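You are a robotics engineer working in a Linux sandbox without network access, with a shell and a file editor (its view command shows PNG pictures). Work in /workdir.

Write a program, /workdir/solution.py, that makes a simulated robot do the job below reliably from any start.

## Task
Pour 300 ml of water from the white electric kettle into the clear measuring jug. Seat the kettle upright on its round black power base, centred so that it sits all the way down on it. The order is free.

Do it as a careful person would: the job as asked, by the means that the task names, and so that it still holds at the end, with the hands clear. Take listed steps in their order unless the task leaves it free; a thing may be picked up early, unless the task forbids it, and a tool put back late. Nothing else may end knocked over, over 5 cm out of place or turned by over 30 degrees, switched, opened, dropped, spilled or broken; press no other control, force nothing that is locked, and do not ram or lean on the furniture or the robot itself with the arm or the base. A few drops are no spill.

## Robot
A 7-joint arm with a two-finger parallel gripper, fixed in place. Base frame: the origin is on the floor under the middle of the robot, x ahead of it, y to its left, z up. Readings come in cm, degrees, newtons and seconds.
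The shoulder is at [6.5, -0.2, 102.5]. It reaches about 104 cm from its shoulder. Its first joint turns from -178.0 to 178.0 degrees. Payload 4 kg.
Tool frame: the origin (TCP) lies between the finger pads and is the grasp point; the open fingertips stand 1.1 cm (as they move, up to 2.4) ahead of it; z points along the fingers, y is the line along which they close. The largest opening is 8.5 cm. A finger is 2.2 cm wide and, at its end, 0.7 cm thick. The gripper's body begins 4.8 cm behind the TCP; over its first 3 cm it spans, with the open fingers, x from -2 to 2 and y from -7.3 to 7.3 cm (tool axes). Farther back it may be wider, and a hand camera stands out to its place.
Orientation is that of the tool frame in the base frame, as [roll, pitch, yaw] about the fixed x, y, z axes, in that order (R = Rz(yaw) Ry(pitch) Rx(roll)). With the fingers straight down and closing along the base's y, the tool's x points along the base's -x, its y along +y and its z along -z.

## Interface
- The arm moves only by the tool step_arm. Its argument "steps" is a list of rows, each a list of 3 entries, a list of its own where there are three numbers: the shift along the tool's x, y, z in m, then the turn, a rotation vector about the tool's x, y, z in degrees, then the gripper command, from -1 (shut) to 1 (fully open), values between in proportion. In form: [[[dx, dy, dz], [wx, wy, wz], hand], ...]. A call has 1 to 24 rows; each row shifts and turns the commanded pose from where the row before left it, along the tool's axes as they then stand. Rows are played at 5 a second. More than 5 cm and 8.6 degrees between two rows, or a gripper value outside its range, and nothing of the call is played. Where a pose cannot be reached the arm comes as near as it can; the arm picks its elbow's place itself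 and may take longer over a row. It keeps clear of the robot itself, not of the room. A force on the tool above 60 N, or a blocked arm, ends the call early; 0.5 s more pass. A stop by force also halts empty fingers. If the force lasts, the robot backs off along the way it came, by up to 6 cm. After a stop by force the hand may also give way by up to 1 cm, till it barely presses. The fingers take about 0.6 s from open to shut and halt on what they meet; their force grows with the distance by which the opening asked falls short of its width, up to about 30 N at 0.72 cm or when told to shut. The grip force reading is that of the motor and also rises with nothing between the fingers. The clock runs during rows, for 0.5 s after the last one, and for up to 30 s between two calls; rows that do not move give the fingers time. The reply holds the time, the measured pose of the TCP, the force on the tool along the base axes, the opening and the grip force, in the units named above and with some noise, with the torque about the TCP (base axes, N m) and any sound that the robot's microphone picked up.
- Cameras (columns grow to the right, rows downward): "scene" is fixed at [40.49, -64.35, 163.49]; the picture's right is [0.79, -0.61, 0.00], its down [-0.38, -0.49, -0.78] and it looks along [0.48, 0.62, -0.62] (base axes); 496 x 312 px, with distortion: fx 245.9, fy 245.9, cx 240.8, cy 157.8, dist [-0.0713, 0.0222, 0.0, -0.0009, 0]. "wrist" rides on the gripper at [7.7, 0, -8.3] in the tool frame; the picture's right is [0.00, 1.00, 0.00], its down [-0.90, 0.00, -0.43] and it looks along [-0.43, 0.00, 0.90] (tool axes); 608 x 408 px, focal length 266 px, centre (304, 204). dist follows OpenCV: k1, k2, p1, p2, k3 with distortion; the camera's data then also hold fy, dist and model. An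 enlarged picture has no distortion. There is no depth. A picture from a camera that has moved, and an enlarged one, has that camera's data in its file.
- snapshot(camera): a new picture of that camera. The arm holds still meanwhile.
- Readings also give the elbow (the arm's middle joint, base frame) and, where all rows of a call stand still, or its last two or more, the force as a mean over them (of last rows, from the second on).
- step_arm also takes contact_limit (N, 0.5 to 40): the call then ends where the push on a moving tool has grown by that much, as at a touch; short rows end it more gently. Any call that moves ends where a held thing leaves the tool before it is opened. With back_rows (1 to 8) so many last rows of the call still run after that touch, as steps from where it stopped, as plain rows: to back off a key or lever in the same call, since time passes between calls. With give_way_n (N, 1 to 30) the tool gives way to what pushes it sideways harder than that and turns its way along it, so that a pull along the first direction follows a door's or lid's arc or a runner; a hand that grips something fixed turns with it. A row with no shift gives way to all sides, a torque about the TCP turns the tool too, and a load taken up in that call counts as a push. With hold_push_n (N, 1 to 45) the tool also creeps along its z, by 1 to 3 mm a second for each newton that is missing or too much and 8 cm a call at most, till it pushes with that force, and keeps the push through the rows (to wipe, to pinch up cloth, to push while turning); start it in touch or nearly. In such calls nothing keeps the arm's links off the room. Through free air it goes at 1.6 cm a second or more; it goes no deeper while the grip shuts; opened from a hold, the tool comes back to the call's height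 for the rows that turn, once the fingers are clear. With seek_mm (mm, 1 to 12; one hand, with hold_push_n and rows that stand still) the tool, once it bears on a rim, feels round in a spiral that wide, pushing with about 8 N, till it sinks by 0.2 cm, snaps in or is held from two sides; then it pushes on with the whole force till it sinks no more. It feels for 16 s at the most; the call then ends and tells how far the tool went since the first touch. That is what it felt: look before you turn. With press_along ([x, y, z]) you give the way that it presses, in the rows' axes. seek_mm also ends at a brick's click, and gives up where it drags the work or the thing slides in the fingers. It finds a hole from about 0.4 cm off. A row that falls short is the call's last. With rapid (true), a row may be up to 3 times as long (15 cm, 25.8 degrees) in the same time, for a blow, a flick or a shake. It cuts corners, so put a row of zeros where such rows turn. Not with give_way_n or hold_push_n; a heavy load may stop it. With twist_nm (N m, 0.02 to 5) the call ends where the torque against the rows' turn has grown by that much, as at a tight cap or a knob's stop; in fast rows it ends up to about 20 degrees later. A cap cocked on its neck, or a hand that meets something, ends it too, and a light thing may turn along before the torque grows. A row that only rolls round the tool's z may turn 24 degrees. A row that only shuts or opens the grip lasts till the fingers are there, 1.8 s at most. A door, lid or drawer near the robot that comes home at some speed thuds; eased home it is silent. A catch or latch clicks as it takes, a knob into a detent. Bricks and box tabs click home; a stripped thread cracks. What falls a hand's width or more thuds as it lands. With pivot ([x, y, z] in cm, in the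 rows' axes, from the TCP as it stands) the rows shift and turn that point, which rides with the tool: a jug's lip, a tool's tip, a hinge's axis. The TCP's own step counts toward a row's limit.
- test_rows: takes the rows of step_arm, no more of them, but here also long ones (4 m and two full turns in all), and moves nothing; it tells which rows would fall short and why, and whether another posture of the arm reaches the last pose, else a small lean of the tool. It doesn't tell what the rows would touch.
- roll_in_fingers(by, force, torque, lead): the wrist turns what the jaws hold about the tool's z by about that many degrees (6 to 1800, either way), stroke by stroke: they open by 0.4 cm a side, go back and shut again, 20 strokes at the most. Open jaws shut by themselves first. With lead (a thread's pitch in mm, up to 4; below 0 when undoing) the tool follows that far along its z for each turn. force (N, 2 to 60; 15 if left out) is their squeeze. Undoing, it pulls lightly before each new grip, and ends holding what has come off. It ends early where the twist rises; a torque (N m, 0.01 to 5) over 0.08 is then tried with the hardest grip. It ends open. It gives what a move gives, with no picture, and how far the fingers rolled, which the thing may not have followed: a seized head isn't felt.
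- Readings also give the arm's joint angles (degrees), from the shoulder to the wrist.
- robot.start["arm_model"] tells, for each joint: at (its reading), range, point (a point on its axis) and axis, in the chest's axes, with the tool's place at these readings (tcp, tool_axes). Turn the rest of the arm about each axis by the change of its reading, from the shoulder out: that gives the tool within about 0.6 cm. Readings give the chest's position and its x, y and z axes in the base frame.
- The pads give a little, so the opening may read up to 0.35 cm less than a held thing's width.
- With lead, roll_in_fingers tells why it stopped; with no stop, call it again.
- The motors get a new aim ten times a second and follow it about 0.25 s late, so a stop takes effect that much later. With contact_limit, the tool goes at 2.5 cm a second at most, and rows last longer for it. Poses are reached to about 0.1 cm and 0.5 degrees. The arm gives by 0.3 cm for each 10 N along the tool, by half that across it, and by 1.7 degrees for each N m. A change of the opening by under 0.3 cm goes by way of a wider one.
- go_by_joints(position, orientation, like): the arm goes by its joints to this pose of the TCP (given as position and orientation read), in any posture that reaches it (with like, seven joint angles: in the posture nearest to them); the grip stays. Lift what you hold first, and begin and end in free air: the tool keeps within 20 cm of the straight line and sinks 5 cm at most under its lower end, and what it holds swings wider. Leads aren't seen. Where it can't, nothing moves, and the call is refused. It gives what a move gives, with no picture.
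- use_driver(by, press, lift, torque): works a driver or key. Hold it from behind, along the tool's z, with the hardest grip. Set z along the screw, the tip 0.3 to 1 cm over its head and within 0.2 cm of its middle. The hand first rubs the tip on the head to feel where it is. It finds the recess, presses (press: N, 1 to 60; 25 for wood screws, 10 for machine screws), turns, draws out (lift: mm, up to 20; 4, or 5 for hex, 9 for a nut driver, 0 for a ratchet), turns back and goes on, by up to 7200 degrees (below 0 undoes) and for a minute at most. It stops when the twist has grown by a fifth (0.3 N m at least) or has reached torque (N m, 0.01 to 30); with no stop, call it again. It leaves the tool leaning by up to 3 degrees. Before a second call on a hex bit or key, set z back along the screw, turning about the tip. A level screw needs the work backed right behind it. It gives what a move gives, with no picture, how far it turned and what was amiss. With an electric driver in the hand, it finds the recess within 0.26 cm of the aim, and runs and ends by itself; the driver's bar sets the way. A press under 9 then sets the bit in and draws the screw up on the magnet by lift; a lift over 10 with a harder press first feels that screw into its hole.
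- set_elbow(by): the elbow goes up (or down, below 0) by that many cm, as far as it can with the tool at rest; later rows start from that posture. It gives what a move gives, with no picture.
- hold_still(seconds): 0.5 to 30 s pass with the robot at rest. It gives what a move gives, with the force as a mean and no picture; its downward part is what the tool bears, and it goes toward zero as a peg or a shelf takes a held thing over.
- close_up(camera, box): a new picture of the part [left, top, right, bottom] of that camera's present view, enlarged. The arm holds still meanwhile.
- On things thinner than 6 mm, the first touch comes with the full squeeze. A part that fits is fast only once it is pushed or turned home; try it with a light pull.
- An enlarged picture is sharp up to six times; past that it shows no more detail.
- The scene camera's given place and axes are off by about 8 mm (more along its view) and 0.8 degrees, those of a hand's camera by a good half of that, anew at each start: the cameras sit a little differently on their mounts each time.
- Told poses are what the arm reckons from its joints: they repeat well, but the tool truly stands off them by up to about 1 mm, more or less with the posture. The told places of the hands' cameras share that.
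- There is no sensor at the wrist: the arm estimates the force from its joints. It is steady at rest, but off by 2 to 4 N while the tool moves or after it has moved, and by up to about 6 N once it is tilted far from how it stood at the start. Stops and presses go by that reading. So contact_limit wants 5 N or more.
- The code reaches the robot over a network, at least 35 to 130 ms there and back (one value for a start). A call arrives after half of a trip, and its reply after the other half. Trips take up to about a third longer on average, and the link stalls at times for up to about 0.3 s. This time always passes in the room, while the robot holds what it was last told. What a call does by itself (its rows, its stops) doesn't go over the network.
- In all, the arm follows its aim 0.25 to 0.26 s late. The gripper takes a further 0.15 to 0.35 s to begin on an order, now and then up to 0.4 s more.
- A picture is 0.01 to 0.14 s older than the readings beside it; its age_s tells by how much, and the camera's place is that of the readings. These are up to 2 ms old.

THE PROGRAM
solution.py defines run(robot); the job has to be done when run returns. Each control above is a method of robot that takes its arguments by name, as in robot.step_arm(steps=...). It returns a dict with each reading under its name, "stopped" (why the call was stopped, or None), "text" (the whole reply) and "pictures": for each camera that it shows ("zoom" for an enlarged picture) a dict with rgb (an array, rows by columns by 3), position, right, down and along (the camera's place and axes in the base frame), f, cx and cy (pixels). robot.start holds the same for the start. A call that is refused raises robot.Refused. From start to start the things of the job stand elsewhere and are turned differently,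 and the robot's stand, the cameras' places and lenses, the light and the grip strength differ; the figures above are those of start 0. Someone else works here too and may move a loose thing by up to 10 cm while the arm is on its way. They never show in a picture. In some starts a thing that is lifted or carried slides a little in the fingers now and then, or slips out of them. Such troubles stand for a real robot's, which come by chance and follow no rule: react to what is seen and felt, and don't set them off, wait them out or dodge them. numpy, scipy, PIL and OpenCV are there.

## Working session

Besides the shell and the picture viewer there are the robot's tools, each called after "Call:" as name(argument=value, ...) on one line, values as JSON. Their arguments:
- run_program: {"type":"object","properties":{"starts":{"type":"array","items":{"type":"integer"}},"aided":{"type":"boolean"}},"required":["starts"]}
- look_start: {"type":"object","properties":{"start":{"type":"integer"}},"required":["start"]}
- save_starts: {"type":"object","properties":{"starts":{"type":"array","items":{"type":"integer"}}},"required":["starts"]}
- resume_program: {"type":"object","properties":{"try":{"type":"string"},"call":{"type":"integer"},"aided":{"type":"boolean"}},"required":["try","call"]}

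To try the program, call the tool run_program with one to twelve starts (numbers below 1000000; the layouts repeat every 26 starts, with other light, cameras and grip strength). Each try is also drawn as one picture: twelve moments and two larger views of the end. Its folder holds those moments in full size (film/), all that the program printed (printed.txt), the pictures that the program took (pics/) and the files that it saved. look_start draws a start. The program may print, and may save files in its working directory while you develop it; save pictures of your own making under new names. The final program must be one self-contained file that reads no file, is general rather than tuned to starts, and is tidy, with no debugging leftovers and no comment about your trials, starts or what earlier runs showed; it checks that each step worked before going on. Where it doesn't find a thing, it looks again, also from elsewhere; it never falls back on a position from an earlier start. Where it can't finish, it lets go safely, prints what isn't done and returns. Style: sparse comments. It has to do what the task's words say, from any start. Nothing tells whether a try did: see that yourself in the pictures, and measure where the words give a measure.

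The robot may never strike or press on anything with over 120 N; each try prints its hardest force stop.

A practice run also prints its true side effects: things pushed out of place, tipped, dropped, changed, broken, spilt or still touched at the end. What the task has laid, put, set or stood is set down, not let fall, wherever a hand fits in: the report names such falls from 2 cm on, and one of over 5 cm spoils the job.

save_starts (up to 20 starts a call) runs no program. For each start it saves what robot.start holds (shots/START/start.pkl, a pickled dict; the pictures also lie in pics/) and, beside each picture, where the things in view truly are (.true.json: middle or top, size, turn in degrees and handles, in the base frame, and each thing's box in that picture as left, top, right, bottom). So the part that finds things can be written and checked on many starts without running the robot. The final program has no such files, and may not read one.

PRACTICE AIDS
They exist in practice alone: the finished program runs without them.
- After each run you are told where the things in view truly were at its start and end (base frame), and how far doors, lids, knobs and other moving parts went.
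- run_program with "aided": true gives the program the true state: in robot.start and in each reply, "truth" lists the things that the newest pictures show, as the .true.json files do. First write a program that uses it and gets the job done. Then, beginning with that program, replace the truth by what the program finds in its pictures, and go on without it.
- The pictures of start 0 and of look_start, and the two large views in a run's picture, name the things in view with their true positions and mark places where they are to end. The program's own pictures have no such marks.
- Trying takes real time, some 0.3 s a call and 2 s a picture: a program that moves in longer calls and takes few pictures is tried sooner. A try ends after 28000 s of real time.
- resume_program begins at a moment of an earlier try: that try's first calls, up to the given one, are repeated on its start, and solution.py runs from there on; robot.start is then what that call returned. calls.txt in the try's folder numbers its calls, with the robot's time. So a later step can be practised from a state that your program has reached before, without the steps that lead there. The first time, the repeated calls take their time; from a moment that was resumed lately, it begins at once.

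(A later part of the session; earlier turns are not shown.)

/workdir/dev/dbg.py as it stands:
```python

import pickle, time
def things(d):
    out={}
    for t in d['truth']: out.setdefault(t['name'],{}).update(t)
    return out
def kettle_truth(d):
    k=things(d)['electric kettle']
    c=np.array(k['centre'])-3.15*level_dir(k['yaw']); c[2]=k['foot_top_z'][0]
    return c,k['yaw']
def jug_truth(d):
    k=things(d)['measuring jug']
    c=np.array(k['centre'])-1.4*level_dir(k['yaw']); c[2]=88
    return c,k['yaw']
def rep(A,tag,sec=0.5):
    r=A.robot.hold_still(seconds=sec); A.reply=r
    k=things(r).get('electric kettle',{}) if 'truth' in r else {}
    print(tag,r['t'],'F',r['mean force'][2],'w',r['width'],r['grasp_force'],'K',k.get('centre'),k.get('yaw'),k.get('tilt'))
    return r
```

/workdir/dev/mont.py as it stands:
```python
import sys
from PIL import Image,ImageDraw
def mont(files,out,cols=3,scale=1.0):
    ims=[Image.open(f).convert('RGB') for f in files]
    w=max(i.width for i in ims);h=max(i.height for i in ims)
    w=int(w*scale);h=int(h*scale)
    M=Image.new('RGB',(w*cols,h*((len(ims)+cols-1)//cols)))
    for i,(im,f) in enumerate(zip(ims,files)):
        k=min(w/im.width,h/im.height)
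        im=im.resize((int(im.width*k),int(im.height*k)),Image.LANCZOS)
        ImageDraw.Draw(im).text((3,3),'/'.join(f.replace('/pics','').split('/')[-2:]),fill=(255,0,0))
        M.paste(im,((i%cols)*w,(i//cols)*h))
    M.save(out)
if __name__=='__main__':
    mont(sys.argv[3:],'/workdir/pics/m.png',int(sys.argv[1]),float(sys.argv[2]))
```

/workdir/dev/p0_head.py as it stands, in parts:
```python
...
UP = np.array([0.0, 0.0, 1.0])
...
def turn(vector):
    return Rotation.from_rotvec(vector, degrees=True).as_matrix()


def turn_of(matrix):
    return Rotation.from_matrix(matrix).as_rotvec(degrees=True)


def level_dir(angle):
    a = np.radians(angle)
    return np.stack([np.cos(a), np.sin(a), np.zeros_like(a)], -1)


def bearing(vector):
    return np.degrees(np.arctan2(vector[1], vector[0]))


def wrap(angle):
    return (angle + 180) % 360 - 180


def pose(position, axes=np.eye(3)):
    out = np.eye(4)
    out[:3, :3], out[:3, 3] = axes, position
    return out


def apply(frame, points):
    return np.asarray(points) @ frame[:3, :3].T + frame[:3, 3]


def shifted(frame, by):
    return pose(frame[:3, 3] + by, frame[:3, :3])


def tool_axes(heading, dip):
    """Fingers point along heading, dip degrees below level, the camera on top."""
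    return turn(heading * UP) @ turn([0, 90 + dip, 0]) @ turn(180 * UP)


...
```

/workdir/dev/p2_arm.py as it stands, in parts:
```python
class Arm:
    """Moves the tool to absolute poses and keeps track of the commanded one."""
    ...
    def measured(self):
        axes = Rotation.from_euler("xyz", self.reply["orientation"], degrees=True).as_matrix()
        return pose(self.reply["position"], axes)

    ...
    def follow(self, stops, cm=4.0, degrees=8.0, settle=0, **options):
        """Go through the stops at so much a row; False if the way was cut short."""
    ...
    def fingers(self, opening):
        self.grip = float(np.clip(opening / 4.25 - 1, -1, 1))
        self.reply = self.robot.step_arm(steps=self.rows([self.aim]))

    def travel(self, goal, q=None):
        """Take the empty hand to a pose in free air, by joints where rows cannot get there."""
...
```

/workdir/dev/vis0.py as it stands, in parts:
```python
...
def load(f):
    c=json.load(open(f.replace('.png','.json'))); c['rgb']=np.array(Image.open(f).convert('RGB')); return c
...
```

View /workdir/pics/m.png

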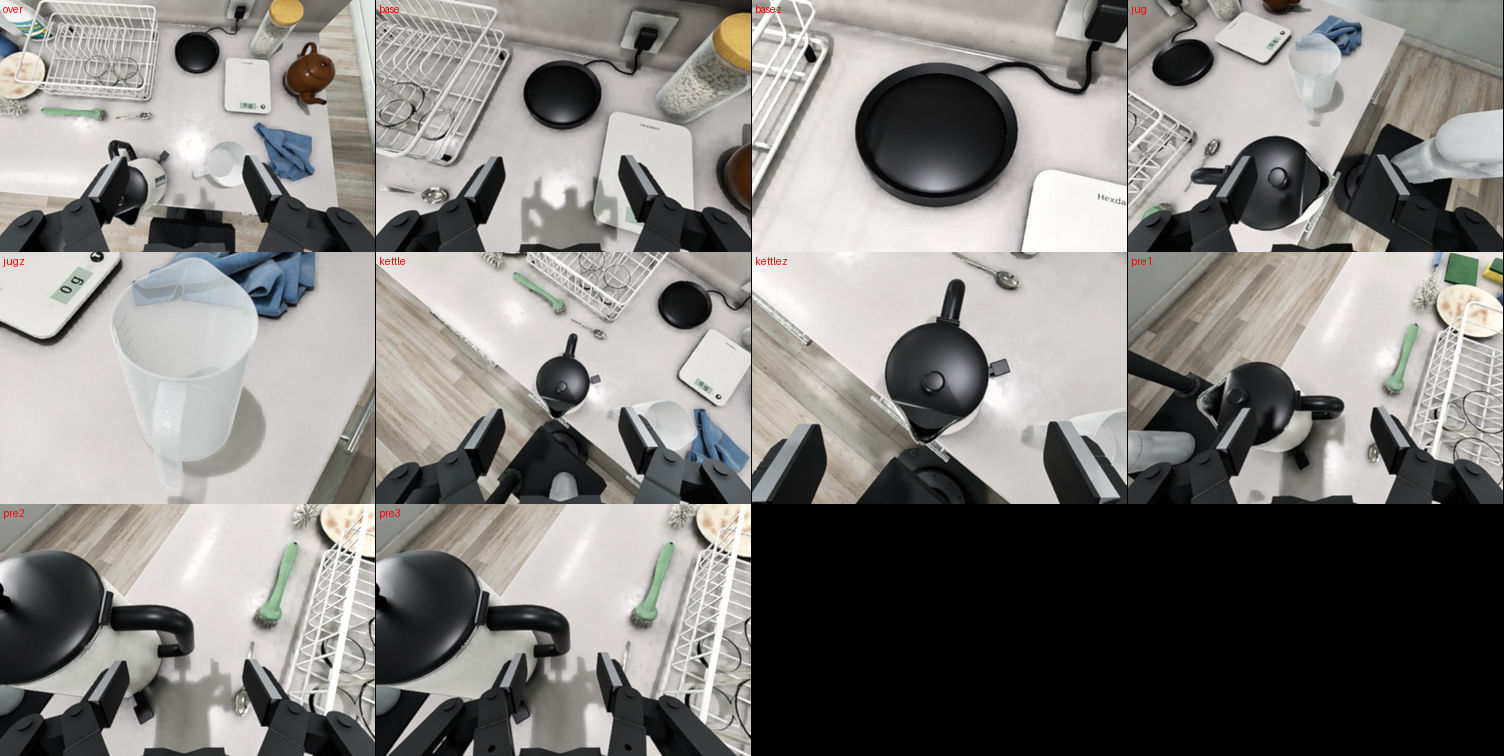

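```bash
cd /workdir; cat runs/014_start23/printed.txt runs/014_start4/printed.txt | cut -c1-150; ls runs/014_start4/pics runs/014_start23/pics; cd dev; python3 mont.py 2 1.0 $(ls ../runs/014_start4/pics/*wrist.png | tail -2) $(ls ../runs/014_start0/pics/*wrist.png | tail -2)
```

```text
42 12.5 0 True
shut 17.3 F -0.82 w 2.45 20.1 K [58.7, -7.6, 97.8] -95.0 0
up 22.7 F -13.42 w 3.81 20.3 K [58.5, -9.4, 101.1] -96.0 23
52 11.6 0 True
shut 38.3 F 3.32 w 2.45 20.0 K [61.7, -8.8, 97.8] -113.0 0
up 43.4 F -13.41 w 3.47 20.1 K [60.5, -9.3, 102.3] -107.0 14
42 12.5 0.7 True
shut 57.1 F 1.58 w 2.39 20.8 K [61.4, -9.2, 97.8] -111.0 0
up 62.1 F -13.18 w 3.47 18.8 K [59.7, -10.0, 101.9] -104.0 16
52 11.6 -0.7 True
shut 76.2 F 1.42 w 2.39 21.1 K [60.9, -9.5, 97.8] -108.0 0
up 80.8 F -7.39 w 2.73 20.6 K [62.5, -11.5, 100.8] -119.0 22
42 12.5 0 True
shut 17.2 F 1.32 w 2.43 22.1 K [29.4, 38.8, 97.8] -88.0 0
up 22.0 F -14.12 w 3.51 22.7 K [29.2, 37.4, 101.8] -87.0 18
52 11.6 0 True
shut 35.9 F 0.28 w 2.43 22.5 K [31.1, 38.4, 97.8] -97.0 0
up 40.5 F -14.49 w 3.32 22.5 K [30.1, 37.8, 102.7] -92.0 12
42 12.5 0.7 True
shut 53.9 F 1.36 w 2.4 21.7 K [30.8, 38.1, 97.8] -95.0 0
up 58.5 F -13.32 w 3.43 19.5 K [29.4, 37.0, 102.2] -88.0 15
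52 11.6 -0.7 True
shut 71.8 F 2.31 w 2.4 23.2 K [30.6, 37.9, 97.8] -95.0 0
up 76.5 F -6.84 w 2.65 23.4 K [34.6, 35.7, 100.9] -119.0 23
runs/014_start23/pics:
000_scene.json
000_scene.png
000_wrist.json
000_wrist.png
016_wrist.json
016_wrist.png
017_scene.json
017_scene.png
030_wrist.json
030_wrist.png
031_scene.json
031_scene.png

runs/014_start4/pics:
000_scene.json
000_scene.png
000_wrist.json
000_wrist.png
016_wrist.json
016_wrist.png
017_scene.json
017_scene.png
030_wrist.json
030_wrist.png
031_scene.json
031_scene.png
```

View /workdir/pics/m.png

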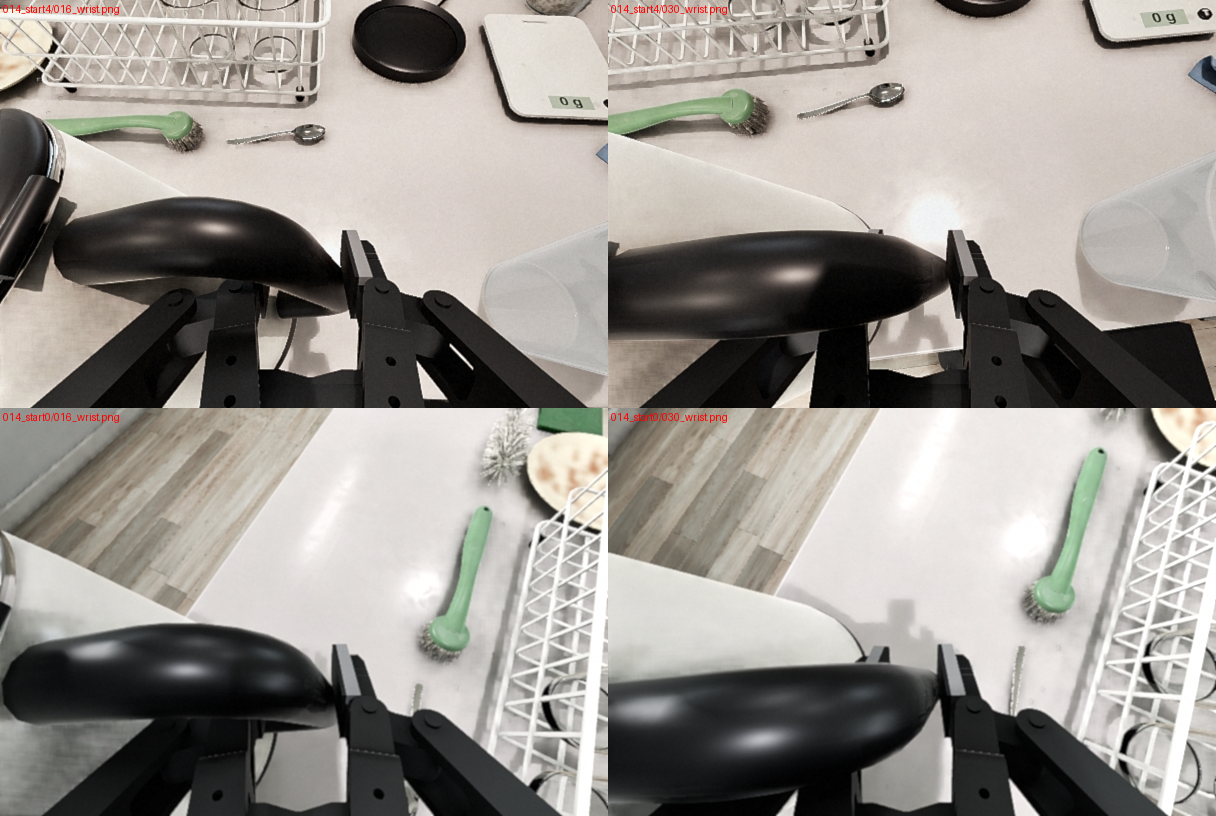

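```bash
cd /workdir/dev; cat > t3.py <<'E'
import json,numpy as np,glob
exec(open('p0_head.py').read()); exec(open('dbg.py').read())
acc={}
for s in range(40):
    d=things({'truth':json.load(open(f'../shots/{s}/pics/000_scene.true.json'))['things']})
    if 'electric kettle' not in d: continue
    k=d['electric kettle']; 
    h=np.array(k['handles'][0])-k['centre']; yaw=k['yaw']
    T=np.linalg.inv(pose(np.r_[(np.array(k['centre'])-3.15*level_dir(yaw))[:2],88],turn(yaw*UP)))
    for n in ('electric kettle','kettle lid','kettle switch'):
        for f in ('centre','handles','pivot'):
            if n in d and f in d[n]: acc.setdefault((n,f),[]).append(apply(T,np.ravel(d[n][f])))
for k,v in acc.items(): print(k,len(v),np.round(np.mean(v,0),3),np.round(np.std(v,0),3))
E
python3 t3.py
```

```text
('electric kettle', 'centre') 40 [ 3.15 -0.    9.8 ] [0. 0. 0.]
('electric kettle', 'handles') 40 [12.511  0.028 11.3  ] [0.041 0.07  0.   ]
('kettle lid', 'centre') 36 [ 0.343  0.047 19.9  ] [0.033 0.029 0.   ]
('kettle lid', 'handles') 36 [-1.281e+00 -1.600e-02  2.220e+01] [0.039 0.042 0.   ]
('kettle lid', 'pivot') 36 [6.158e+00 9.000e-03 1.990e+01] [0.042 0.044 0.   ]
('kettle switch', 'centre') 26 [ 5.582 -9.639  2.2  ] [0.064 0.04  0.   ]
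('kettle switch', 'handles') 26 [  5.837 -10.075   2.6  ] [0.063 0.042 0.   ]
('kettle switch', 'pivot') 26 [ 3.632 -6.255  2.2  ] [0.054 0.035 0.   ]
```

```bash
cd /workdir/dev; cat >> dbg.py <<'E'
KPTS={('electric kettle','centre'):[3.15,0,9.8],('electric kettle','handles'):[12.51,0.0,11.3],('kettle lid','centre'):[.34,0.0,19.9],('kettle lid','handles'):[-1.28,0,22.2],('kettle lid','pivot'):[6.16,0,19.9],
 ('kettle switch','centre'):[5.58,-9.64,2.2],('kettle switch','handles'):[5.84,-10.07,2.6],('kettle switch','pivot'):[3.63,-6.26,2.2]}
def kpose(d):
    t=things(d); a=[];b=[]
    for (n,f),p in KPTS.items():
        if n in t and f in t[n]: a.append(p); b.append(np.ravel(t[n][f]))
    if len(a)<4: return None
    a=np.array(a);b=np.array(b); u=a-a.mean(0); v=b-b.mean(0)
    if 'kettle lid' in t: u=np.r_[u,[[0,8,0]]]; v=np.r_[v,[8*np.array(t['kettle lid']['axis'])]]
    R=Rotation.align_vectors(v,u)[0].as_matrix()
    return pose(b.mean(0)-R@a.mean(0),R)
def dpose(T0,T1,at=(12.5,0,11.6)):
    D=np.linalg.inv(T0)@T1
    return 'rot(u,v,z) %s slide %s'%(np.round(turn_of(D[:3,:3]),1),np.round(apply(D,at)-at,2))
E
cat > e9.py <<'E'
def run(robot):
    A=Arm(robot); log=[]
    def K():
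        A.reply=robot.hold_still(seconds=0.6); return kpose(A.reply)
    def shot(tag,cams=('wrist',)):
        for c in cams:
            r=robot.snapshot(camera=c); log.append((tag,r['pictures'][c],r['position'],r['orientation'],r['joint angles'],r['truth'],r['width']))
    A.travel(pose([40,8,136],tool_axes(5,52))); shot('over',('wrist','scene'))
    home=K(); first=True
    try:
      for dip,gz,deep in ((52,12.6,0),(58,11,0),(52,11.6,0.5),(45,13.5,0.5),(58,10,0.5),(64,9,0.3)):
        T=K(); c=T[:3,3]; yaw=bearing(T[:3,0]); b=bearing(c-[6,0,0])
        s=1 if abs(wrap(yaw+90-b))<90 else -1
        g=pose(c+12.55*level_dir(yaw)+gz*UP,tool_axes(yaw+90*s,dip)); g=shifted(g,deep*g[:3,2])
        if first: A.travel(shifted(g,-8*g[:3,2]+10*UP)); first=False
        A.grip=0.15
        A.follow([shifted(g,-7*g[:3,2])]); ok=A.follow([g],cm=1.5,contact_limit=8)
        T1=K(); print('==',dip,gz,deep,'s',s,ok,'approach moved',dpose(T,T1))
        A.fingers(0); T1=K(); H0=np.linalg.inv(A.measured())@T1; print(' shut',A.reply['width'],A.reply['grasp_force'],dpose(T,T1))
        tag='%d_%.1f_%.1f'%(dip,gz,deep); shot(tag+'shut',('wrist','scene'))
        def say(t):
            H=np.linalg.inv(A.measured())@K(); print(' ',t,A.reply['width'],A.reply['mean force'][2],dpose(H0,H,(12.5,0,gz))); return H
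        A.follow([shifted(g,7*UP)],cm=0.8); H=say('up')
        want=shifted(T,6*UP)
        A.follow([want@np.linalg.inv(H)],cm=1,degrees=3); H=say('level'); shot(tag+'level',('wrist','scene'))
        tilted=shifted(T,14*UP)@pose([0,0,0],turn([0,-55,0]))
        A.follow([shifted(T,12*UP)@np.linalg.inv(H),tilted@np.linalg.inv(H)],cm=2,degrees=4); say('tilt')
        A.follow([shifted(T,12*UP)@np.linalg.inv(H),shifted(home,3*UP)@np.linalg.inv(H)],cm=2,degrees=4); H=say('back')
        A.follow([shifted(home,1.5*UP)@np.linalg.inv(H)],cm=1,degrees=3); H=say('hover')
        A.follow([shifted(home,-0.1*UP)@np.linalg.inv(H)],cm=0.4,degrees=3); say('down')
        A.fingers(4.9); T2=K(); A.follow([shifted(A.aim,-7*A.aim[:3,2])],cm=1.5); T3=K()
        print('  release',dpose(home,T2,(0,0,0)),'| away',dpose(T2,T3,(0,0,0)))
    finally: pickle.dump(log,open('log.pkl','wb'))
E
cat p0_head.py p1_kin.py p2_arm.py dbg.py e9.py > ../solution.py
```

```text
(no output)
```

Call:
run_program(starts=[23,4], aided=true)

```text
start 23: the program crashed; ended at 7 s after 4 calls; force stops 0; side effects: none; picture: runs/015_start23/film.png
truly, at the start (base frame, cm): electric kettle middle [58.7, -7.4, 97.8], turned -95.0 degrees; measuring jug middle [36.9, -36.2, 95.2], turned 27.0 degrees; kettle base top [76.2, -50.3, 89.7], turned -129.0 degrees; kettle lid middle [59.0, -4.6, 107.9], turned to -0.0 degrees (shut 0.0, open 82.0); kettle switch middle [48.9, -8.9, 90.2], turned to -0.0 degrees (shut 0.0, open 14.0); dish cloth middle [28.0, -51.0, 89.4], its own corners [[29.1, -46.9, 88.1], [22.4, -48.3, 88.1], [28.0, -61.2, 88.1], [42.8, -49.7, 88.1]], 30% lying open
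truly, at the end (base frame, cm): electric kettle middle [58.7, -7.4, 97.8], turned -95.0 degrees; measuring jug middle [36.9, -36.2, 95.2], turned 27.0 degrees; kettle base top [76.2, -50.3, 89.7], turned -129.0 degrees; kettle lid middle [59.0, -4.6, 107.9], turned to -0.0 degrees (shut 0.0, open 82.0)
truly, parts that move: kettle lid turns from 0 (shut) to 82 (open) degrees: -0 at the start, -0 to -0 on the way, -0 at the end; kettle switch turns from 0 (shut) to 14 (open) degrees: -0 at the start, -0 to -0 on the way, -0 at the end
Traceback (most recent call last):
  File "solution.py", line 243, in run
    A.travel(pose([40,8,136],tool_axes(5,52))); shot('over',('wrist','scene'))
                                                ~~~~^^^^^^^^^^^^^^^^^^^^^^^^^^
  File "solution.py", line 242, in shot
    r=robot.snapshot(camera=c); log.append((tag,r['pictures'][c],r['position'],r['orientation'],r['joint angles'],r['truth'],r['width']))
                                                                 ~^^^^^^^^^^^^
KeyError: 'position'

start 4: the program crashed; ended at 7 s after 4 calls; force stops 0; side effects: none; picture: runs/015_start4/film.png
truly, at the start (base frame, cm): electric kettle middle [29.4, 39.0, 97.8], turned -88.0 degrees; measuring jug middle [31.0, 3.7, 95.2], turned -57.0 degrees; kettle base top [71.3, 14.3, 89.7], turned -96.0 degrees; kettle lid middle [29.4, 41.8, 107.9], turned to -0.0 degrees (shut 0.0, open 82.0); kettle switch middle [19.9, 36.2, 90.2], turned to -0.0 degrees (shut 0.0, open 14.0)
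truly, at the end (base frame, cm): electric kettle middle [29.4, 39.0, 97.8], turned -88.0 degrees; measuring jug middle [31.0, 3.7, 95.2], turned -57.0 degrees; kettle base top [71.3, 14.3, 89.7], turned -96.0 degrees
truly, parts that move: kettle lid turns from 0 (shut) to 82 (open) degrees: -0 at the start, -0 to -0 on the way, -0 at the end; kettle switch turns from 0 (shut) to 14 (open) degrees: -0 at the start, -0 to -0 on the way, -0 at the end
Traceback (most recent call last):
  File "solution.py", line 243, in run
    A.travel(pose([40,8,136],tool_axes(5,52))); shot('over',('wrist','scene'))
                                                ~~~~^^^^^^^^^^^^^^^^^^^^^^^^^^
  File "solution.py", line 242, in shot
    r=robot.snapshot(camera=c); log.append((tag,r['pictures'][c],r['position'],r['orientation'],r['joint angles'],r['truth'],r['width']))
                                                                 ~^^^^^^^^^^^^
KeyError: 'position'
```

```bash
cd /workdir/dev; sed -i "s/r\['position'\],r\['orientation'\],r\['joint angles'\],r\['truth'\],r\['width'\]/A.reply['position'],A.reply['orientation'],A.reply['joint angles'],r['truth'],A.reply['width']/" e9.py; grep -n "log.append" e9.py; cat p0_head.py p1_kin.py p2_arm.py dbg.py e9.py > ../solution.py
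```

```text
7:            r=robot.snapshot(camera=c); log.append((tag,r['pictures'][c],A.reply['position'],A.reply['orientation'],A.reply['joint angles'],r['truth'],A.reply['width']))
```

Call:
run_program(starts=[23,4], aided=true)

```text
start 23: the program ran to its end; ended at 256 s after 168 calls; force stops 0; side effects: kettle tipped; spilled 488 ml or g; something was spilt; picture: runs/016_start23/film.png
truly, at the start (base frame, cm): electric kettle middle [58.7, -7.4, 97.8], turned -95.0 degrees; measuring jug middle [36.9, -36.2, 95.2], turned 27.0 degrees; kettle base top [76.2, -50.3, 89.7], turned -129.0 degrees; kettle lid middle [59.0, -4.6, 107.9], turned to -0.0 degrees (shut 0.0, open 82.0); kettle switch middle [48.9, -8.9, 90.2], turned to -0.0 degrees (shut 0.0, open 14.0); dish cloth middle [28.0, -51.0, 89.4], its own corners [[29.1, -46.9, 88.1], [22.4, -48.3, 88.1], [28.0, -61.2, 88.1], [42.8, -49.7, 88.1]], 30% lying open
truly, at the end (base frame, cm): electric kettle middle [74.7, -13.4, 93.6], turned -50.0 degrees; measuring jug middle [35.4, -32.7, 95.2], turned 34.0 degrees; kettle base top [76.2, -50.3, 89.7], turned -129.0 degrees; teaspoon middle [74.6, -18.7, 88.7], turned -127.0 degrees; kettle switch middle [74.0, -22.6, 102.0], turned to -0.0 degrees (shut 0.0, open 14.0); tumbler middle [84.8, -27.6, 95.0], turned -135.0 degrees; tumbler middle [91.5, -20.9, 95.0], turned -134.0 degrees; dish brush middle [93.2, -1.4, 90.0], turned -121.0 degrees; kettle base middle [76.2, -50.3, 89.1], turned -129.0 degrees; kitchen scale tare button middle [45.9, -57.2, 89.9], slid to -0.0 (shut 0.0, open 0.2); kitchen scale middle [55.9, -59.4, 88.9], turned -135.0 degrees
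truly, parts that move: kettle lid turns from 0 (shut) to 82 (open) degrees: -0 at the start, -0 to -0 on the way, -0 at the end; kettle switch turns from 0 (shut) to 14 (open) degrees: -0 at the start, -0 to -0 on the way, -0 at the end; top drawer slides from 0 (shut) to 475 (open) mm: 0 at the start, 0 to 0 on the way, 0 at the end; kitchen scale tare button slides from 0 (shut) to 2 (open) mm: -0 at the start, -0 to -0 on the way, -0 at the end; second drawer slides from 0 (shut) to 475 (open) mm: 0 at the start, 0 to 0 on the way, 0 at the end; lunch box lid turns from 0 (shut) to 105 (open) degrees: -0 at the start, -0 to -0 on the way, -0 at the end
0.57 -0.07]
  level 0.0 -0.82 rot(u,v,z) [-0.3 -0.5  0.2] slide [0.73 1.4  0.07]
  tilt 0.0 -0.19 rot(u,v,z) [-0.4 -0.6  0.6] slide [1.12 2.17 0.14]
  back 0.0 -0.43 rot(u,v,z) [-1.  -0.7  0.8] slide [1.45 3.03 0.13]
  hover 0.0 0.14 rot(u,v,z) [-42.8  -9.6  26.6] slide [ 4.54  5.25 -5.05]
  down 0.0 -0.76 rot(u,v,z) [-69.3 -12.2  42.3] slide [  2.98   7.82 -12.31]
  release rot(u,v,z) [-99.2 -20.   54.4] slide [12.92  7.91  7.91] | away rot(u,v,z) [ 0.  0. -0.] slide [0. 0. 0.]
== 45 13.5 0.5 s 1 True approach moved rot(u,v,z) [ 0.  0. -0.] slide [0. 0. 0.]
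 shut 0.0 17.1 rot(u,v,z) [ 0.  0. -0.] slide [0. 0. 0.]
  up 0.0 -1.36 rot(u,v,z) [0.  0.  0.1] slide [2.38 4.69 0.53]
  level 0.0 -0.61 rot(u,v,z) [-0.4 -0.4  0.4] slide [2.7  5.63 0.58]
  tilt 0.0 -0.96 rot(u,v,z) [-0.4 -0.5  0.9] slide [3.03 6.37 0.67]
  back 0.0 -0.15 rot(u,v,z) [-1.  -0.7  0.8] slide [3.47 7.2  0.62]
  hover 0.0 -0.36 rot(u,v,z) [-54.6 -11.3  29.8] slide [ 6.5  10.06 -3.68]
  down 0.0 0.28 rot(u,v,z) [-60.1 -13.3  33.5] slide [ 4.3  11.07 -5.5 ]
  release rot(u,v,z) [-99.2 -20.   54.4] slide [12.92  7.91  7.91] | away rot(u,v,z) [ 0.  0. -0.] slide [0. 0. 0.]
== 58 10 0.5 s 1 True approach moved rot(u,v,z) [ 0.  0. -0.] slide [0. 0. 0.]
 shut 0.0 15.8 rot(u,v,z) [ 0.  0. -0.] slide [0. 0. 0.]
  up 0.0 -0.75 rot(u,v,z) [-0.2 -0.2  0.2] slide [0.76 1.29 0.1 ]
  level 0.0 -1.06 rot(u,v,z) [-0.6  0.   0.6] slide [1.21 2.21 0.08]
  tilt 0.0 -2.02 rot(u,v,z) [-0.8  0.   0.9] slide [1.69 3.04 0.14]
  back 0.0 -2.07 rot(u,v,z) [-0.8 -0.1  1.4] slide [1.98 3.72 0.27]
  hover 0.0 -0.57 rot(u,v,z) [-56.3 -12.   34.1] slide [ 5.98  8.6  -1.97]
  down 0.0 -0.51 rot(u,v,z) [-56.3 -11.7  37.2] slide [ 4.8   9.53 -2.84]
  release rot(u,v,z) [-99.2 -20.   54.4] slide [12.92  7.91  7.91] | away rot(u,v,z) [ 0.  0. -0.] slide [0. 0. 0.]
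== 64 9 0.3 s 1 False approach moved rot(u,v,z) [ 0.  0. -0.] slide [0. 0. 0.]
 shut 0.0 16.0 rot(u,v,z) [ 0.  0. -0.] slide [0. 0. 0.]
  up 0.0 -1.02 rot(u,v,z) [-0.1 -0.   0.3] slide [ 0.43  0.59 -0.05]
  level 0.0 -1.33 rot(u,v,z) [-0.5  0.1  0.6] slide [0.85 1.46 0.04]
  tilt 0.0 -1.46 rot(u,v,z) [-0.6  0.   0.9] slide [1.29 2.2  0.1 ]
  back 0.0 -0.07 rot(u,v,z) [-0.8 -0.1  1.2] slide [1.76 2.95 0.18]
  hover 0.0 0.12 rot(u,v,z) [-56.3 -11.6  31.6] slide [ 6.29  6.38 -1.52]
  down 0.0 -0.05 rot(u,v,z) [-58.2 -11.7  32.4] slide [ 6.11  6.44 -2.11]
  release rot(u,v,z) [-99.2 -20.   54.4] slide [12.92  7.91  7.91] | away rot(u,v,z) [ 0.  0. -0.] slide [0. 0. 0.]

start 4: the program crashed; ended at 9 s after 7 calls; force stops 0; side effects: none; picture: runs/016_start4/film.png
truly, at the start (base frame, cm): electric kettle middle [29.4, 39.0, 97.8], turned -88.0 degrees; measuring jug middle [31.0, 3.7, 95.2], turned -57.0 degrees; kettle base top [71.3, 14.3, 89.7], turned -96.0 degrees; kettle lid middle [29.4, 41.8, 107.9], turned to -0.0 degrees (shut 0.0, open 82.0); kettle switch middle [19.9, 36.2, 90.2], turned to -0.0 degrees (shut 0.0, open 14.0)
truly, at the end (base frame, cm): electric kettle middle [29.4, 39.0, 97.8], turned -88.0 degrees; measuring jug middle [31.0, 3.7, 95.2], turned -57.0 degrees; kettle base top [71.3, 14.3, 89.7], turned -96.0 degrees
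truly, parts that move: kettle lid turns from 0 (shut) to 82 (open) degrees: -0 at the start, -0 to -0 on the way, -0 at the end; kettle switch turns from 0 (shut) to 14 (open) degrees: -0 at the start, -0 to -0 on the way, -0 at the end
Traceback (most recent call last):
  File "solution.py", line 247, in run
    T=K(); c=T[:3,3]; yaw=bearing(T[:3,0]); b=bearing(c-[6,0,0])
             ~^^^^^^
TypeError: 'NoneType' object is not subscriptable
```

```bash
cd /workdir; head -30 runs/016_start23/printed.txt | cut -c1-170; grep -n -i "leave\|left\|slip\|stopp" runs/016_start23/calls.txt | head; sed -n 1,12p runs/016_start23/calls.txt | cut -c1-200
```

```text
== 52 12.6 0 s 1 True approach moved rot(u,v,z) [-0.1  0.1 -0.1] slide [-0.01 -0.02 -0.01]
 shut 2.45 19.4 rot(u,v,z) [-0.   0.2  0.3] slide [ 0.1   0.03 -0.03]
  up 2.76 -8.84 rot(u,v,z) [-20.2 -14.2 -28.7] slide [ 0.33 -0.39 -1.15]
  level 2.29 -5.28 rot(u,v,z) [-41.4 -26.5 -62.7] slide [-0.07 -0.89 -1.43]
  tilt 2.36 -14.1 rot(u,v,z) [-39.  -25.5 -66.2] slide [-0.05 -0.58 -2.92]
  back 2.29 -12.98 rot(u,v,z) [-79.1 -73.8 -61.8] slide [-0.18  0.7   1.18]
  hover 2.29 -8.99 rot(u,v,z) [-79.5 -73.5 -61.8] slide [-0.3   0.64  1.06]
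  down 2.29 -10.24 rot(u,v,z) [-82.1 -74.9 -59.8] slide [-0.23  0.49  0.85]
  release rot(u,v,z) [ -3.6 -32.3 -10. ] slide [9.52 0.36 3.94] | away rot(u,v,z) [ 0.8 32.6  0.4] slide [-5.4   0.23 -1.23]
== 58 11 0 s 1 True approach moved rot(u,v,z) [-0.  0.  0.] slide [ 0. -0.  0.]
 shut 2.45 19.7 rot(u,v,z) [0.  0.2 0.5] slide [ 0.26  0.05 -0.  ]
  up 2.33 -8.48 rot(u,v,z) [-28.4  -7.9 -37.4] slide [ 0.06 -0.4  -1.69]
  level 2.29 -7.45 rot(u,v,z) [-45.6 -24.1 -56.1] slide [ 0.01 -0.58 -1.74]
  tilt 2.33 -13.81 rot(u,v,z) [-53.6 -31.2 -58.4] slide [ 0.03 -1.24 -3.41]
  back 0.0 -1.27 rot(u,v,z) [-116.9   41.8   24.1] slide [ 11.53  -1.81 -33.77]
  hover 0.0 -0.61 rot(u,v,z) [-136.1   54.    59.1] slide [  9.37  -8.56 -31.84]
  down 0.0 0.32 rot(u,v,z) [-136.8   54.    59. ] slide [  9.59  -8.77 -31.48]
  release rot(u,v,z) [-99.1 -23.3  56.9] slide [13.9   7.89  7.93] | away rot(u,v,z) [-0. -0.  0.] slide [ 0. -0.  0.]
== 52 11.6 0.5 s 1 False approach moved rot(u,v,z) [-0. -0.  0.] slide [ 0. -0.  0.]
 shut 0.0 16.0 rot(u,v,z) [-0. -0.  0.] slide [ 0. -0.  0.]
  up 0.0 -0.64 rot(u,v,z) [-0.1  0.   0.2] slide [ 0.32  0.57 -0.07]
  level 0.0 -0.82 rot(u,v,z) [-0.3 -0.5  0.2] slide [0.73 1.4  0.07]
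  tilt 0.0 -0.19 rot(u,v,z) [-0.4 -0.6  0.6] slide [1.12 2.17 0.14]
  back 0.0 -0.43 rot(u,v,z) [-1.  -0.7  0.8] slide [1.45 3.03 0.13]
  hover 0.0 0.14 rot(u,v,z) [-42.8  -9.6  26.6] slide [ 4.54  5.25 -5.05]
  down 0.0 -0.76 rot(u,v,z) [-69.3 -12.2  42.3] slide [  2.98   7.82 -12.31]
  release rot(u,v,z) [-99.2 -20.   54.4] slide [12.92  7.91  7.91] | away rot(u,v,z) [ 0.  0. -0.] slide [0. 0. 0.]
== 45 13.5 0.5 s 1 True approach moved rot(u,v,z) [ 0.  0. -0.] slide [0. 0. 0.]
 shut 0.0 17.1 rot(u,v,z) [ 0.  0. -0.] slide [0. 0. 0.]
  up 0.0 -1.36 rot(u,v,z) [0.  0.  0.1] slide [2.38 4.69 0.53]
1 0.1 s test_rows
2 5.4 s step_arm
3 6.8 s step_arm
4 6.9 s snapshot
5 7.0 s snapshot
6 8.1 s hold_still
7 9.3 s hold_still
8 9.4 s test_rows
9 12.7 s step_arm
10 14.4 s step_arm
11 17.7 s step_arm
12 18.9 s hold_still
```

```bash
cd /workdir/dev; cat > e9.py <<'E'
CONF=((35,12,1.0),(35,12,1.7),(25,12.5,2.0),(42,11.5,1.3),(25,12.5,1.0))
def run(robot):
    A=Arm(robot)
    def K():
        A.reply=robot.hold_still(seconds=0.6); return kpose(A.reply)
    A.travel(pose([40,8,136],tool_axes(5,52)))
    home=K()
    if home is None: robot.snapshot(camera='wrist'); home=K()
    first=True
    for dip,gz,deep in CONF:
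        T=K(); c=T[:3,3]; yaw=bearing(T[:3,0]); b=bearing(c-[6,0,0])
        if T[2,2]<0.99: return
        s=1 if abs(wrap(yaw+90-b))<90 else -1
        g=pose(c+12.55*level_dir(yaw)+gz*UP,tool_axes(yaw+90*s,dip)); g=shifted(g,deep*g[:3,2])
        if first: A.travel(shifted(g,-8*g[:3,2]+10*UP)); first=False
        A.grip=0.0
        A.follow([shifted(g,-7*g[:3,2])]); ok=A.follow([g],cm=1.5,contact_limit=8)
        T1=K(); print('==',dip,gz,deep,ok,np.round((A.aim-g)[:3,3],1),'moved',dpose(T,T1))
        A.fingers(0); T1=K(); H0=np.linalg.inv(A.measured())@T1; print(' shut',A.reply['width'],A.reply['grasp_force'],dpose(T,T1))
        def say(t):
            H=np.linalg.inv(A.measured())@K(); print(' ',t,A.reply['width'],A.reply['mean force'][2],dpose(H0,H,(12.5,0,gz))); return H
        def bad(H): return np.abs(turn_of((np.linalg.inv(H0)@H)[:3,:3])[[0,2]]).max()>18
        g=A.aim; A.follow([shifted(g,7*UP)],cm=0.8); H=say('up')
        if not bad(H):
            for i in range(2): A.follow([shifted(T,6*UP)@np.linalg.inv(H)],cm=1,degrees=3); H=say('level')
        if not bad(H):
            tilted=shifted(T,14*UP)@pose([0,0,0],turn([0,-50,0]))
            A.follow([shifted(T,12*UP)@np.linalg.inv(H),tilted@np.linalg.inv(H0)],cm=2,degrees=4); say('tilt')
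            A.follow([shifted(T,12*UP)@np.linalg.inv(H),shifted(home,4*UP)@np.linalg.inv(H)],cm=2,degrees=4); H=say('back')
        A.follow([shifted(home,1.5*UP)@np.linalg.inv(H)],cm=1,degrees=3); H=say('hover')
        A.follow([shifted(home,-0.1*UP)@np.linalg.inv(H)],cm=0.4,degrees=3); say('down')
        A.fingers(max(4.3,A.reply['width']+1)); T2=K(); A.follow([shifted(A.aim,-8*A.aim[:3,2])],cm=1.5); T3=K()
        print('  release',dpose(home,T2,(0,0,0)),'| away',dpose(T2,T3,(0,0,0)))
E
sed -i "s/return 'rot(u,v,z) %s slide %s'.*/return 'r %d %d %d'%tuple(np.round(turn_of(D[:3,:3])))+' s %.1f %.1f %.1f'%tuple(apply(D,at)-at)/" dbg.py
cat p0_head.py p1_kin.py p2_arm.py dbg.py e9.py > ../solution.py; tail -4 dbg.py
```

```text
    return pose(b.mean(0)-R@a.mean(0),R)
def dpose(T0,T1,at=(12.5,0,11.6)):
    D=np.linalg.inv(T0)@T1
    return 'r %d %d %d'%tuple(np.round(turn_of(D[:3,:3])))+' s %.1f %.1f %.1f'%tuple(apply(D,at)-at)
```

Call:
run_program(starts=[23,4], aided=true)

```text
start 23: the program ran to its end; ended at 232 s after 118 calls; force stops 0; side effects: measuring jug was pushed out of place; kettle is still touched; picture: runs/017_start23/film.png
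truly, at the start (base frame, cm): electric kettle middle [58.7, -7.4, 97.8], turned -95.0 degrees; measuring jug middle [36.9, -36.2, 95.2], turned 27.0 degrees; kettle base top [76.2, -50.3, 89.7], turned -129.0 degrees; kettle lid middle [59.0, -4.6, 107.9], turned to -0.0 degrees (shut 0.0, open 82.0); kettle switch middle [48.9, -8.9, 90.2], turned to -0.0 degrees (shut 0.0, open 14.0); dish cloth middle [28.0, -51.0, 89.4], its own corners [[29.1, -46.9, 88.1], [22.4, -48.3, 88.1], [28.0, -61.2, 88.1], [42.8, -49.7, 88.1]], 30% lying open
truly, at the end (base frame, cm): electric kettle middle [55.3, -8.2, 98.2], turned -112.0 degrees; measuring jug middle [40.6, -50.6, 95.2], turned -23.0 degrees; kettle base top [76.2, -50.3, 89.7], turned -129.0 degrees; kettle lid middle [56.6, -5.3, 108.2], turned to -0.0 degrees (shut 0.0, open 82.0); kettle switch middle [45.3, -7.2, 90.8], turned to 0.0 degrees (shut 0.0, open 14.0); teaspoon middle [75.0, -18.8, 88.7], turned -125.0 degrees; top drawer middle [64.6, -18.6, 76.6], slid to 0.0 (shut 0.0, open 47.5); tumbler middle [84.6, -27.3, 95.0], turned -135.0 degrees; dish brush middle [90.3, -2.6, 90.0], turned -136.0 degrees; tumbler middle [91.3, -20.6, 95.0], turned -135.0 degrees; kitchen scale tare button middle [45.9, -57.2, 89.9], slid to -0.0 (shut 0.0, open 0.2); kettle base middle [76.2, -50.3, 89.1], turned -129.0 degrees
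truly, parts that move: kettle lid turns from 0 (shut) to 82 (open) degrees: -0 at the start, -0 to -0 on the way, -0 at the end; kettle switch turns from 0 (shut) to 14 (open) degrees: -0 at the start, -0 to -0 on the way, 0 at the end; top drawer slides from 0 (shut) to 475 (open) mm: 0 at the start, 0 to 0 on the way, 0 at the end; second drawer slides from 0 (shut) to 475 (open) mm: 0 at the start, 0 to 0 on the way, 0 at the end; kitchen scale tare button slides from 0 (shut) to 2 (open) mm: -0 at the start, -0 to -0 on the way, -0 at the end
== 35 12 1.0 True [0. 0. 0.] moved r 0 0 0 s -0.0 -0.0 -0.0
 shut 2.36 20.1 r 0 0 1 s 0.2 0.0 -0.0
  up 3.72 -14.1 r -3 -21 5 s 0.1 -0.2 -0.4
  level 4.15 -13.7 r -7 -27 7 s 0.3 -0.1 -0.5
  level 4.15 -12.77 r -7 -27 7 s 0.3 -0.2 -0.5
  tilt 2.51 -12.91 r -7 -3 -9 s 0.1 -0.6 -1.6
  back 2.88 0.52 r 23 -22 -175 s 0.1 -2.1 -1.0
  hover 2.73 -1.68 r -1 -15 -81 s -0.2 -1.7 -1.1
  down 2.91 -0.5 r 3 -13 -77 s -0.2 -1.6 -1.1
  release r 0 0 148 s 23.4 -9.0 -0.0 | away r 0 0 0 s 0.0 -0.0 -0.0
== 35 12 1.7 False [-0.7  0.6  0.7] moved r 0 0 5 s 0.5 1.3 -0.0
 shut 2.48 14.6 r 0 0 5 s 0.4 1.4 -0.0
  up 3.44 -8.33 r 12 -21 10 s 0.4 0.2 -0.5
  level 3.01 -7.18 r 28 -35 42 s 0.9 1.3 -0.2
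  level 2.33 -5.88 r 38 -56 84 s 0.1 2.1 0.7
  hover 2.29 -16.09 r 41 -49 78 s 0.2 2.2 0.8
  down 2.33 -14.53 r 42 -49 78 s 0.1 2.2 0.8
  release r 0 -3 -24 s 2.9 4.7 0.4 | away r 0 1 -1 s 0.2 -0.2 -0.2
== 25 12.5 2.0 True [0. 0. 0.] moved r 0 2 -1 s 0.1 -0.7 -0.7
 shut 2.29 11.0 r 0 2 0 s 0.6 -0.6 -0.7
  up 3.44 -8.0 r -11 -21 -8 s 0.4 -0.1 -0.7
  level 3.6 -13.29 r -20 -34 -39 s 1.0 -0.4 -0.8
  level 3.6 -13.37 r -23 -34 -38 s 0.9 -0.5 -0.8
  hover 3.75 -14.65 r -33 -33 -30 s 1.1 -0.8 -0.6
  down 3.75 -9.96 r -35 -32 -28 s 0.9 -0.7 -0.6
  release r 0 0 2 s -0.3 -1.0 0.0 | away r 0 0 -3 s 0.2 -0.3 0.0
== 42 11.5 1.3 True [0. 0. 0.] moved r 0 0 0 s 0.0 0.0 0.0
 shut 2.36 20.7 r 0 0 0 s 0.2 0.0 0.0
  up 3.84 -11.89 r -6 -22 -3 s 0.1 0.0 -0.5
  level 4.12 -14.26 r -12 -29 -4 s 0.3 0.1 -0.6
  level 4.43 -14.47 r -19 -33 1 s 0.4 -0.0 -0.6
  hover 4.56 -14.1 r -24 -34 6 s 0.5 0.0 -0.7
  down 4.59 -8.64 r -26 -33 9 s 0.4 -0.0 -0.7
  release r 0 0 3 s -0.2 -0.6 0.0 | away r 0 0 0 s 0.0 -0.0 0.0
== 25 12.5 1.0 True [0. 0. 0.] moved r 0 0 0 s -0.0 -0.0 0.0
 shut 2.36 19.6 r 0 0 1 s 0.2 0.0 0.0
  up 3.53 -14.21 r 1 -20 8 s 0.1 -0.2 -0.4
  level 3.53 -14.48 r 0 -20 8 s 0.1 -0.3 -0.5
  level 3.53 -13.53 r 0 -20 8 s 0.1 -0.2 -0.4
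  tilt 2.57 -13.64 r 3 -5 -2 s 0.1 -0.3 -1.1
  back 3.47 -14.48 r -4 -18 6 s 0.2 -0.5 -0.9
  hover 3.53 -13.1 r -5 -18 6 s 0.3 -0.5 -0.8
  down 3.53 -7.02 r -5 -18 6 s 0.3 -0.5 -0.9
  release r 0 0 0 s -0.4 0.0 0.1 | away r -1 -2 -17 s 2.0 -2.6 0.3

start 4: the program crashed; ended at 10 s after 7 calls; force stops 0; side effects: none; picture: runs/017_start4/film.png
truly, at the start (base frame, cm): electric kettle middle [29.4, 39.0, 97.8], turned -88.0 degrees; measuring jug middle [31.0, 3.7, 95.2], turned -57.0 degrees; kettle base top [71.3, 14.3, 89.7], turned -96.0 degrees; kettle lid middle [29.4, 41.8, 107.9], turned to -0.0 degrees (shut 0.0, open 82.0); kettle switch middle [19.9, 36.2, 90.2], turned to -0.0 degrees (shut 0.0, open 14.0)
truly, at the end (base frame, cm): electric kettle middle [29.4, 39.0, 97.8], turned -88.0 degrees; measuring jug middle [31.0, 3.7, 95.2], turned -57.0 degrees; kettle base top [71.3, 14.3, 89.7], turned -96.0 degrees
truly, parts that move: kettle lid turns from 0 (shut) to 82 (open) degrees: -0 at the start, -0 to -0 on the way, -0 at the end; kettle switch turns from 0 (shut) to 14 (open) degrees: -0 at the start, -0 to -0 on the way, -0 at the end
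Traceback (most recent call last):
  File "solution.py", line 246, in run
    T=K(); c=T[:3,3]; yaw=bearing(T[:3,0]); b=bearing(c-[6,0,0])
             ~^^^^^^
TypeError: 'NoneType' object is not subscriptable
```

```bash
cd /workdir/dev; cat > e10.py <<'E'
CONF=((9.2,11.3,0.9,0),(9.2,11.3,1.8,0),(9.2,11.3,1.3,8))
def run(robot):
    A=Arm(robot); log=[]
    def K():
        A.reply=robot.hold_still(seconds=0.6); return kpose(A.reply)
    def shot(tag,cams=('wrist',)):
        for c in cams:
            r=robot.snapshot(camera=c); log.append((tag,r['pictures'][c],A.reply['position'],A.reply['orientation'],A.reply['joint angles'],r['truth'],A.reply['width']))
    A.fingers(0); print('grip',A.reply['grasp_force']); A.fingers(8.5)
    c,yaw=kettle_truth(A.reply); b=bearing(c-[6,0,0])
    A.travel(pose(c+42*UP-3*level_dir(b),tool_axes(b,62))); shot('k')
    home=K(); first=True
    try:
      for gu,gz,deep,dip in CONF:
        T=K(); c=T[:3,3]; yaw=bearing(T[:3,0]); b=bearing(c-[6,0,0])
        if T[2,2]<0.99: return
        s=1 if abs(wrap(yaw+90-b))<90 else -1
        z=s*np.array([0,np.cos(np.radians(dip)),0])-np.sin(np.radians(dip))*UP; x=np.array([1.,0,0])
        g=T@pose(np.array([gu,0,gz])+deep*z,np.c_[x,np.cross(z,x),z])
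        if first: print(A.travel(shifted(g,-9*g[:3,2]+22*UP))); first=False
        A.grip=0.2
        A.follow([shifted(g,-9*g[:3,2])]); shot('pre',('wrist','scene')); ok=A.follow([g],cm=1.5,contact_limit=8)
        T1=K(); print('==',gu,gz,deep,dip,ok,'moved',dpose(T,T1),A.reply['joint angles'])
        A.fingers(8.5); T1=K(); H0=np.linalg.inv(A.measured())@T1; print(' open',A.reply['width'],A.reply['grasp_force'],dpose(T,T1))
        def say(t):
            H=np.linalg.inv(A.measured())@K(); print(' ',t,A.reply['width'],A.reply['mean force'][2],dpose(H0,H,(10,0,17))); return H
        def bad(H): return np.abs(turn_of((np.linalg.inv(H0)@H)[:3,:3])[[0,2]]).max()>18
        g=A.aim; A.follow([shifted(g,7*UP)],cm=0.8); H=say('up')
        if not bad(H):
            A.follow([shifted(T,6*UP)@np.linalg.inv(H)],cm=1,degrees=3); H=say('level'); shot('level',('wrist','scene'))
        if not bad(H):
            tilted=shifted(T,18*UP)@pose([0,0,0],turn([0,-64,0]))
            A.follow([shifted(T,16*UP)@np.linalg.inv(H),tilted@np.linalg.inv(H0)],cm=2,degrees=4); say('tilt')
            A.follow([shifted(T,16*UP)@np.linalg.inv(H),shifted(home,4*UP)@np.linalg.inv(H)],cm=2,degrees=4); H=say('back')
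        A.follow([shifted(home,1.5*UP)@np.linalg.inv(H)],cm=1,degrees=3); H=say('hover')
        A.follow([shifted(home,-0.5*UP)@np.linalg.inv(H)],cm=0.4,degrees=3); say('down')
        A.fingers(5); A.follow([K()@np.linalg.inv(H0)],cm=1,degrees=3); T2=K(); A.follow([shifted(A.aim,-9*A.aim[:3,2])],cm=1.5); T3=K()
        print('  release',dpose(home,T2,(0,0,0)),'| away',dpose(T2,T3,(0,0,0)))
    finally: pickle.dump(log,open('log.pkl','wb'))
E
cat p0_head.py p1_kin.py p2_arm.py dbg.py e10.py > ../solution.py; sed -n 18,30p ../runs/017_start23/calls.txt | cut -c1-160
```

```text
18 30.6 s hold_still
19 36.7 s step_arm
20 37.8 s hold_still
21 43.3 s step_arm
22 44.4 s hold_still
23 49.8 s step_arm
24 55.2 s step_arm
25 58.1 s step_arm
26 59.3 s hold_still
27 62.5 s step_arm
28 63.6 s hold_still
29 65.8 s step_arm
30 67.0 s hold_still
```

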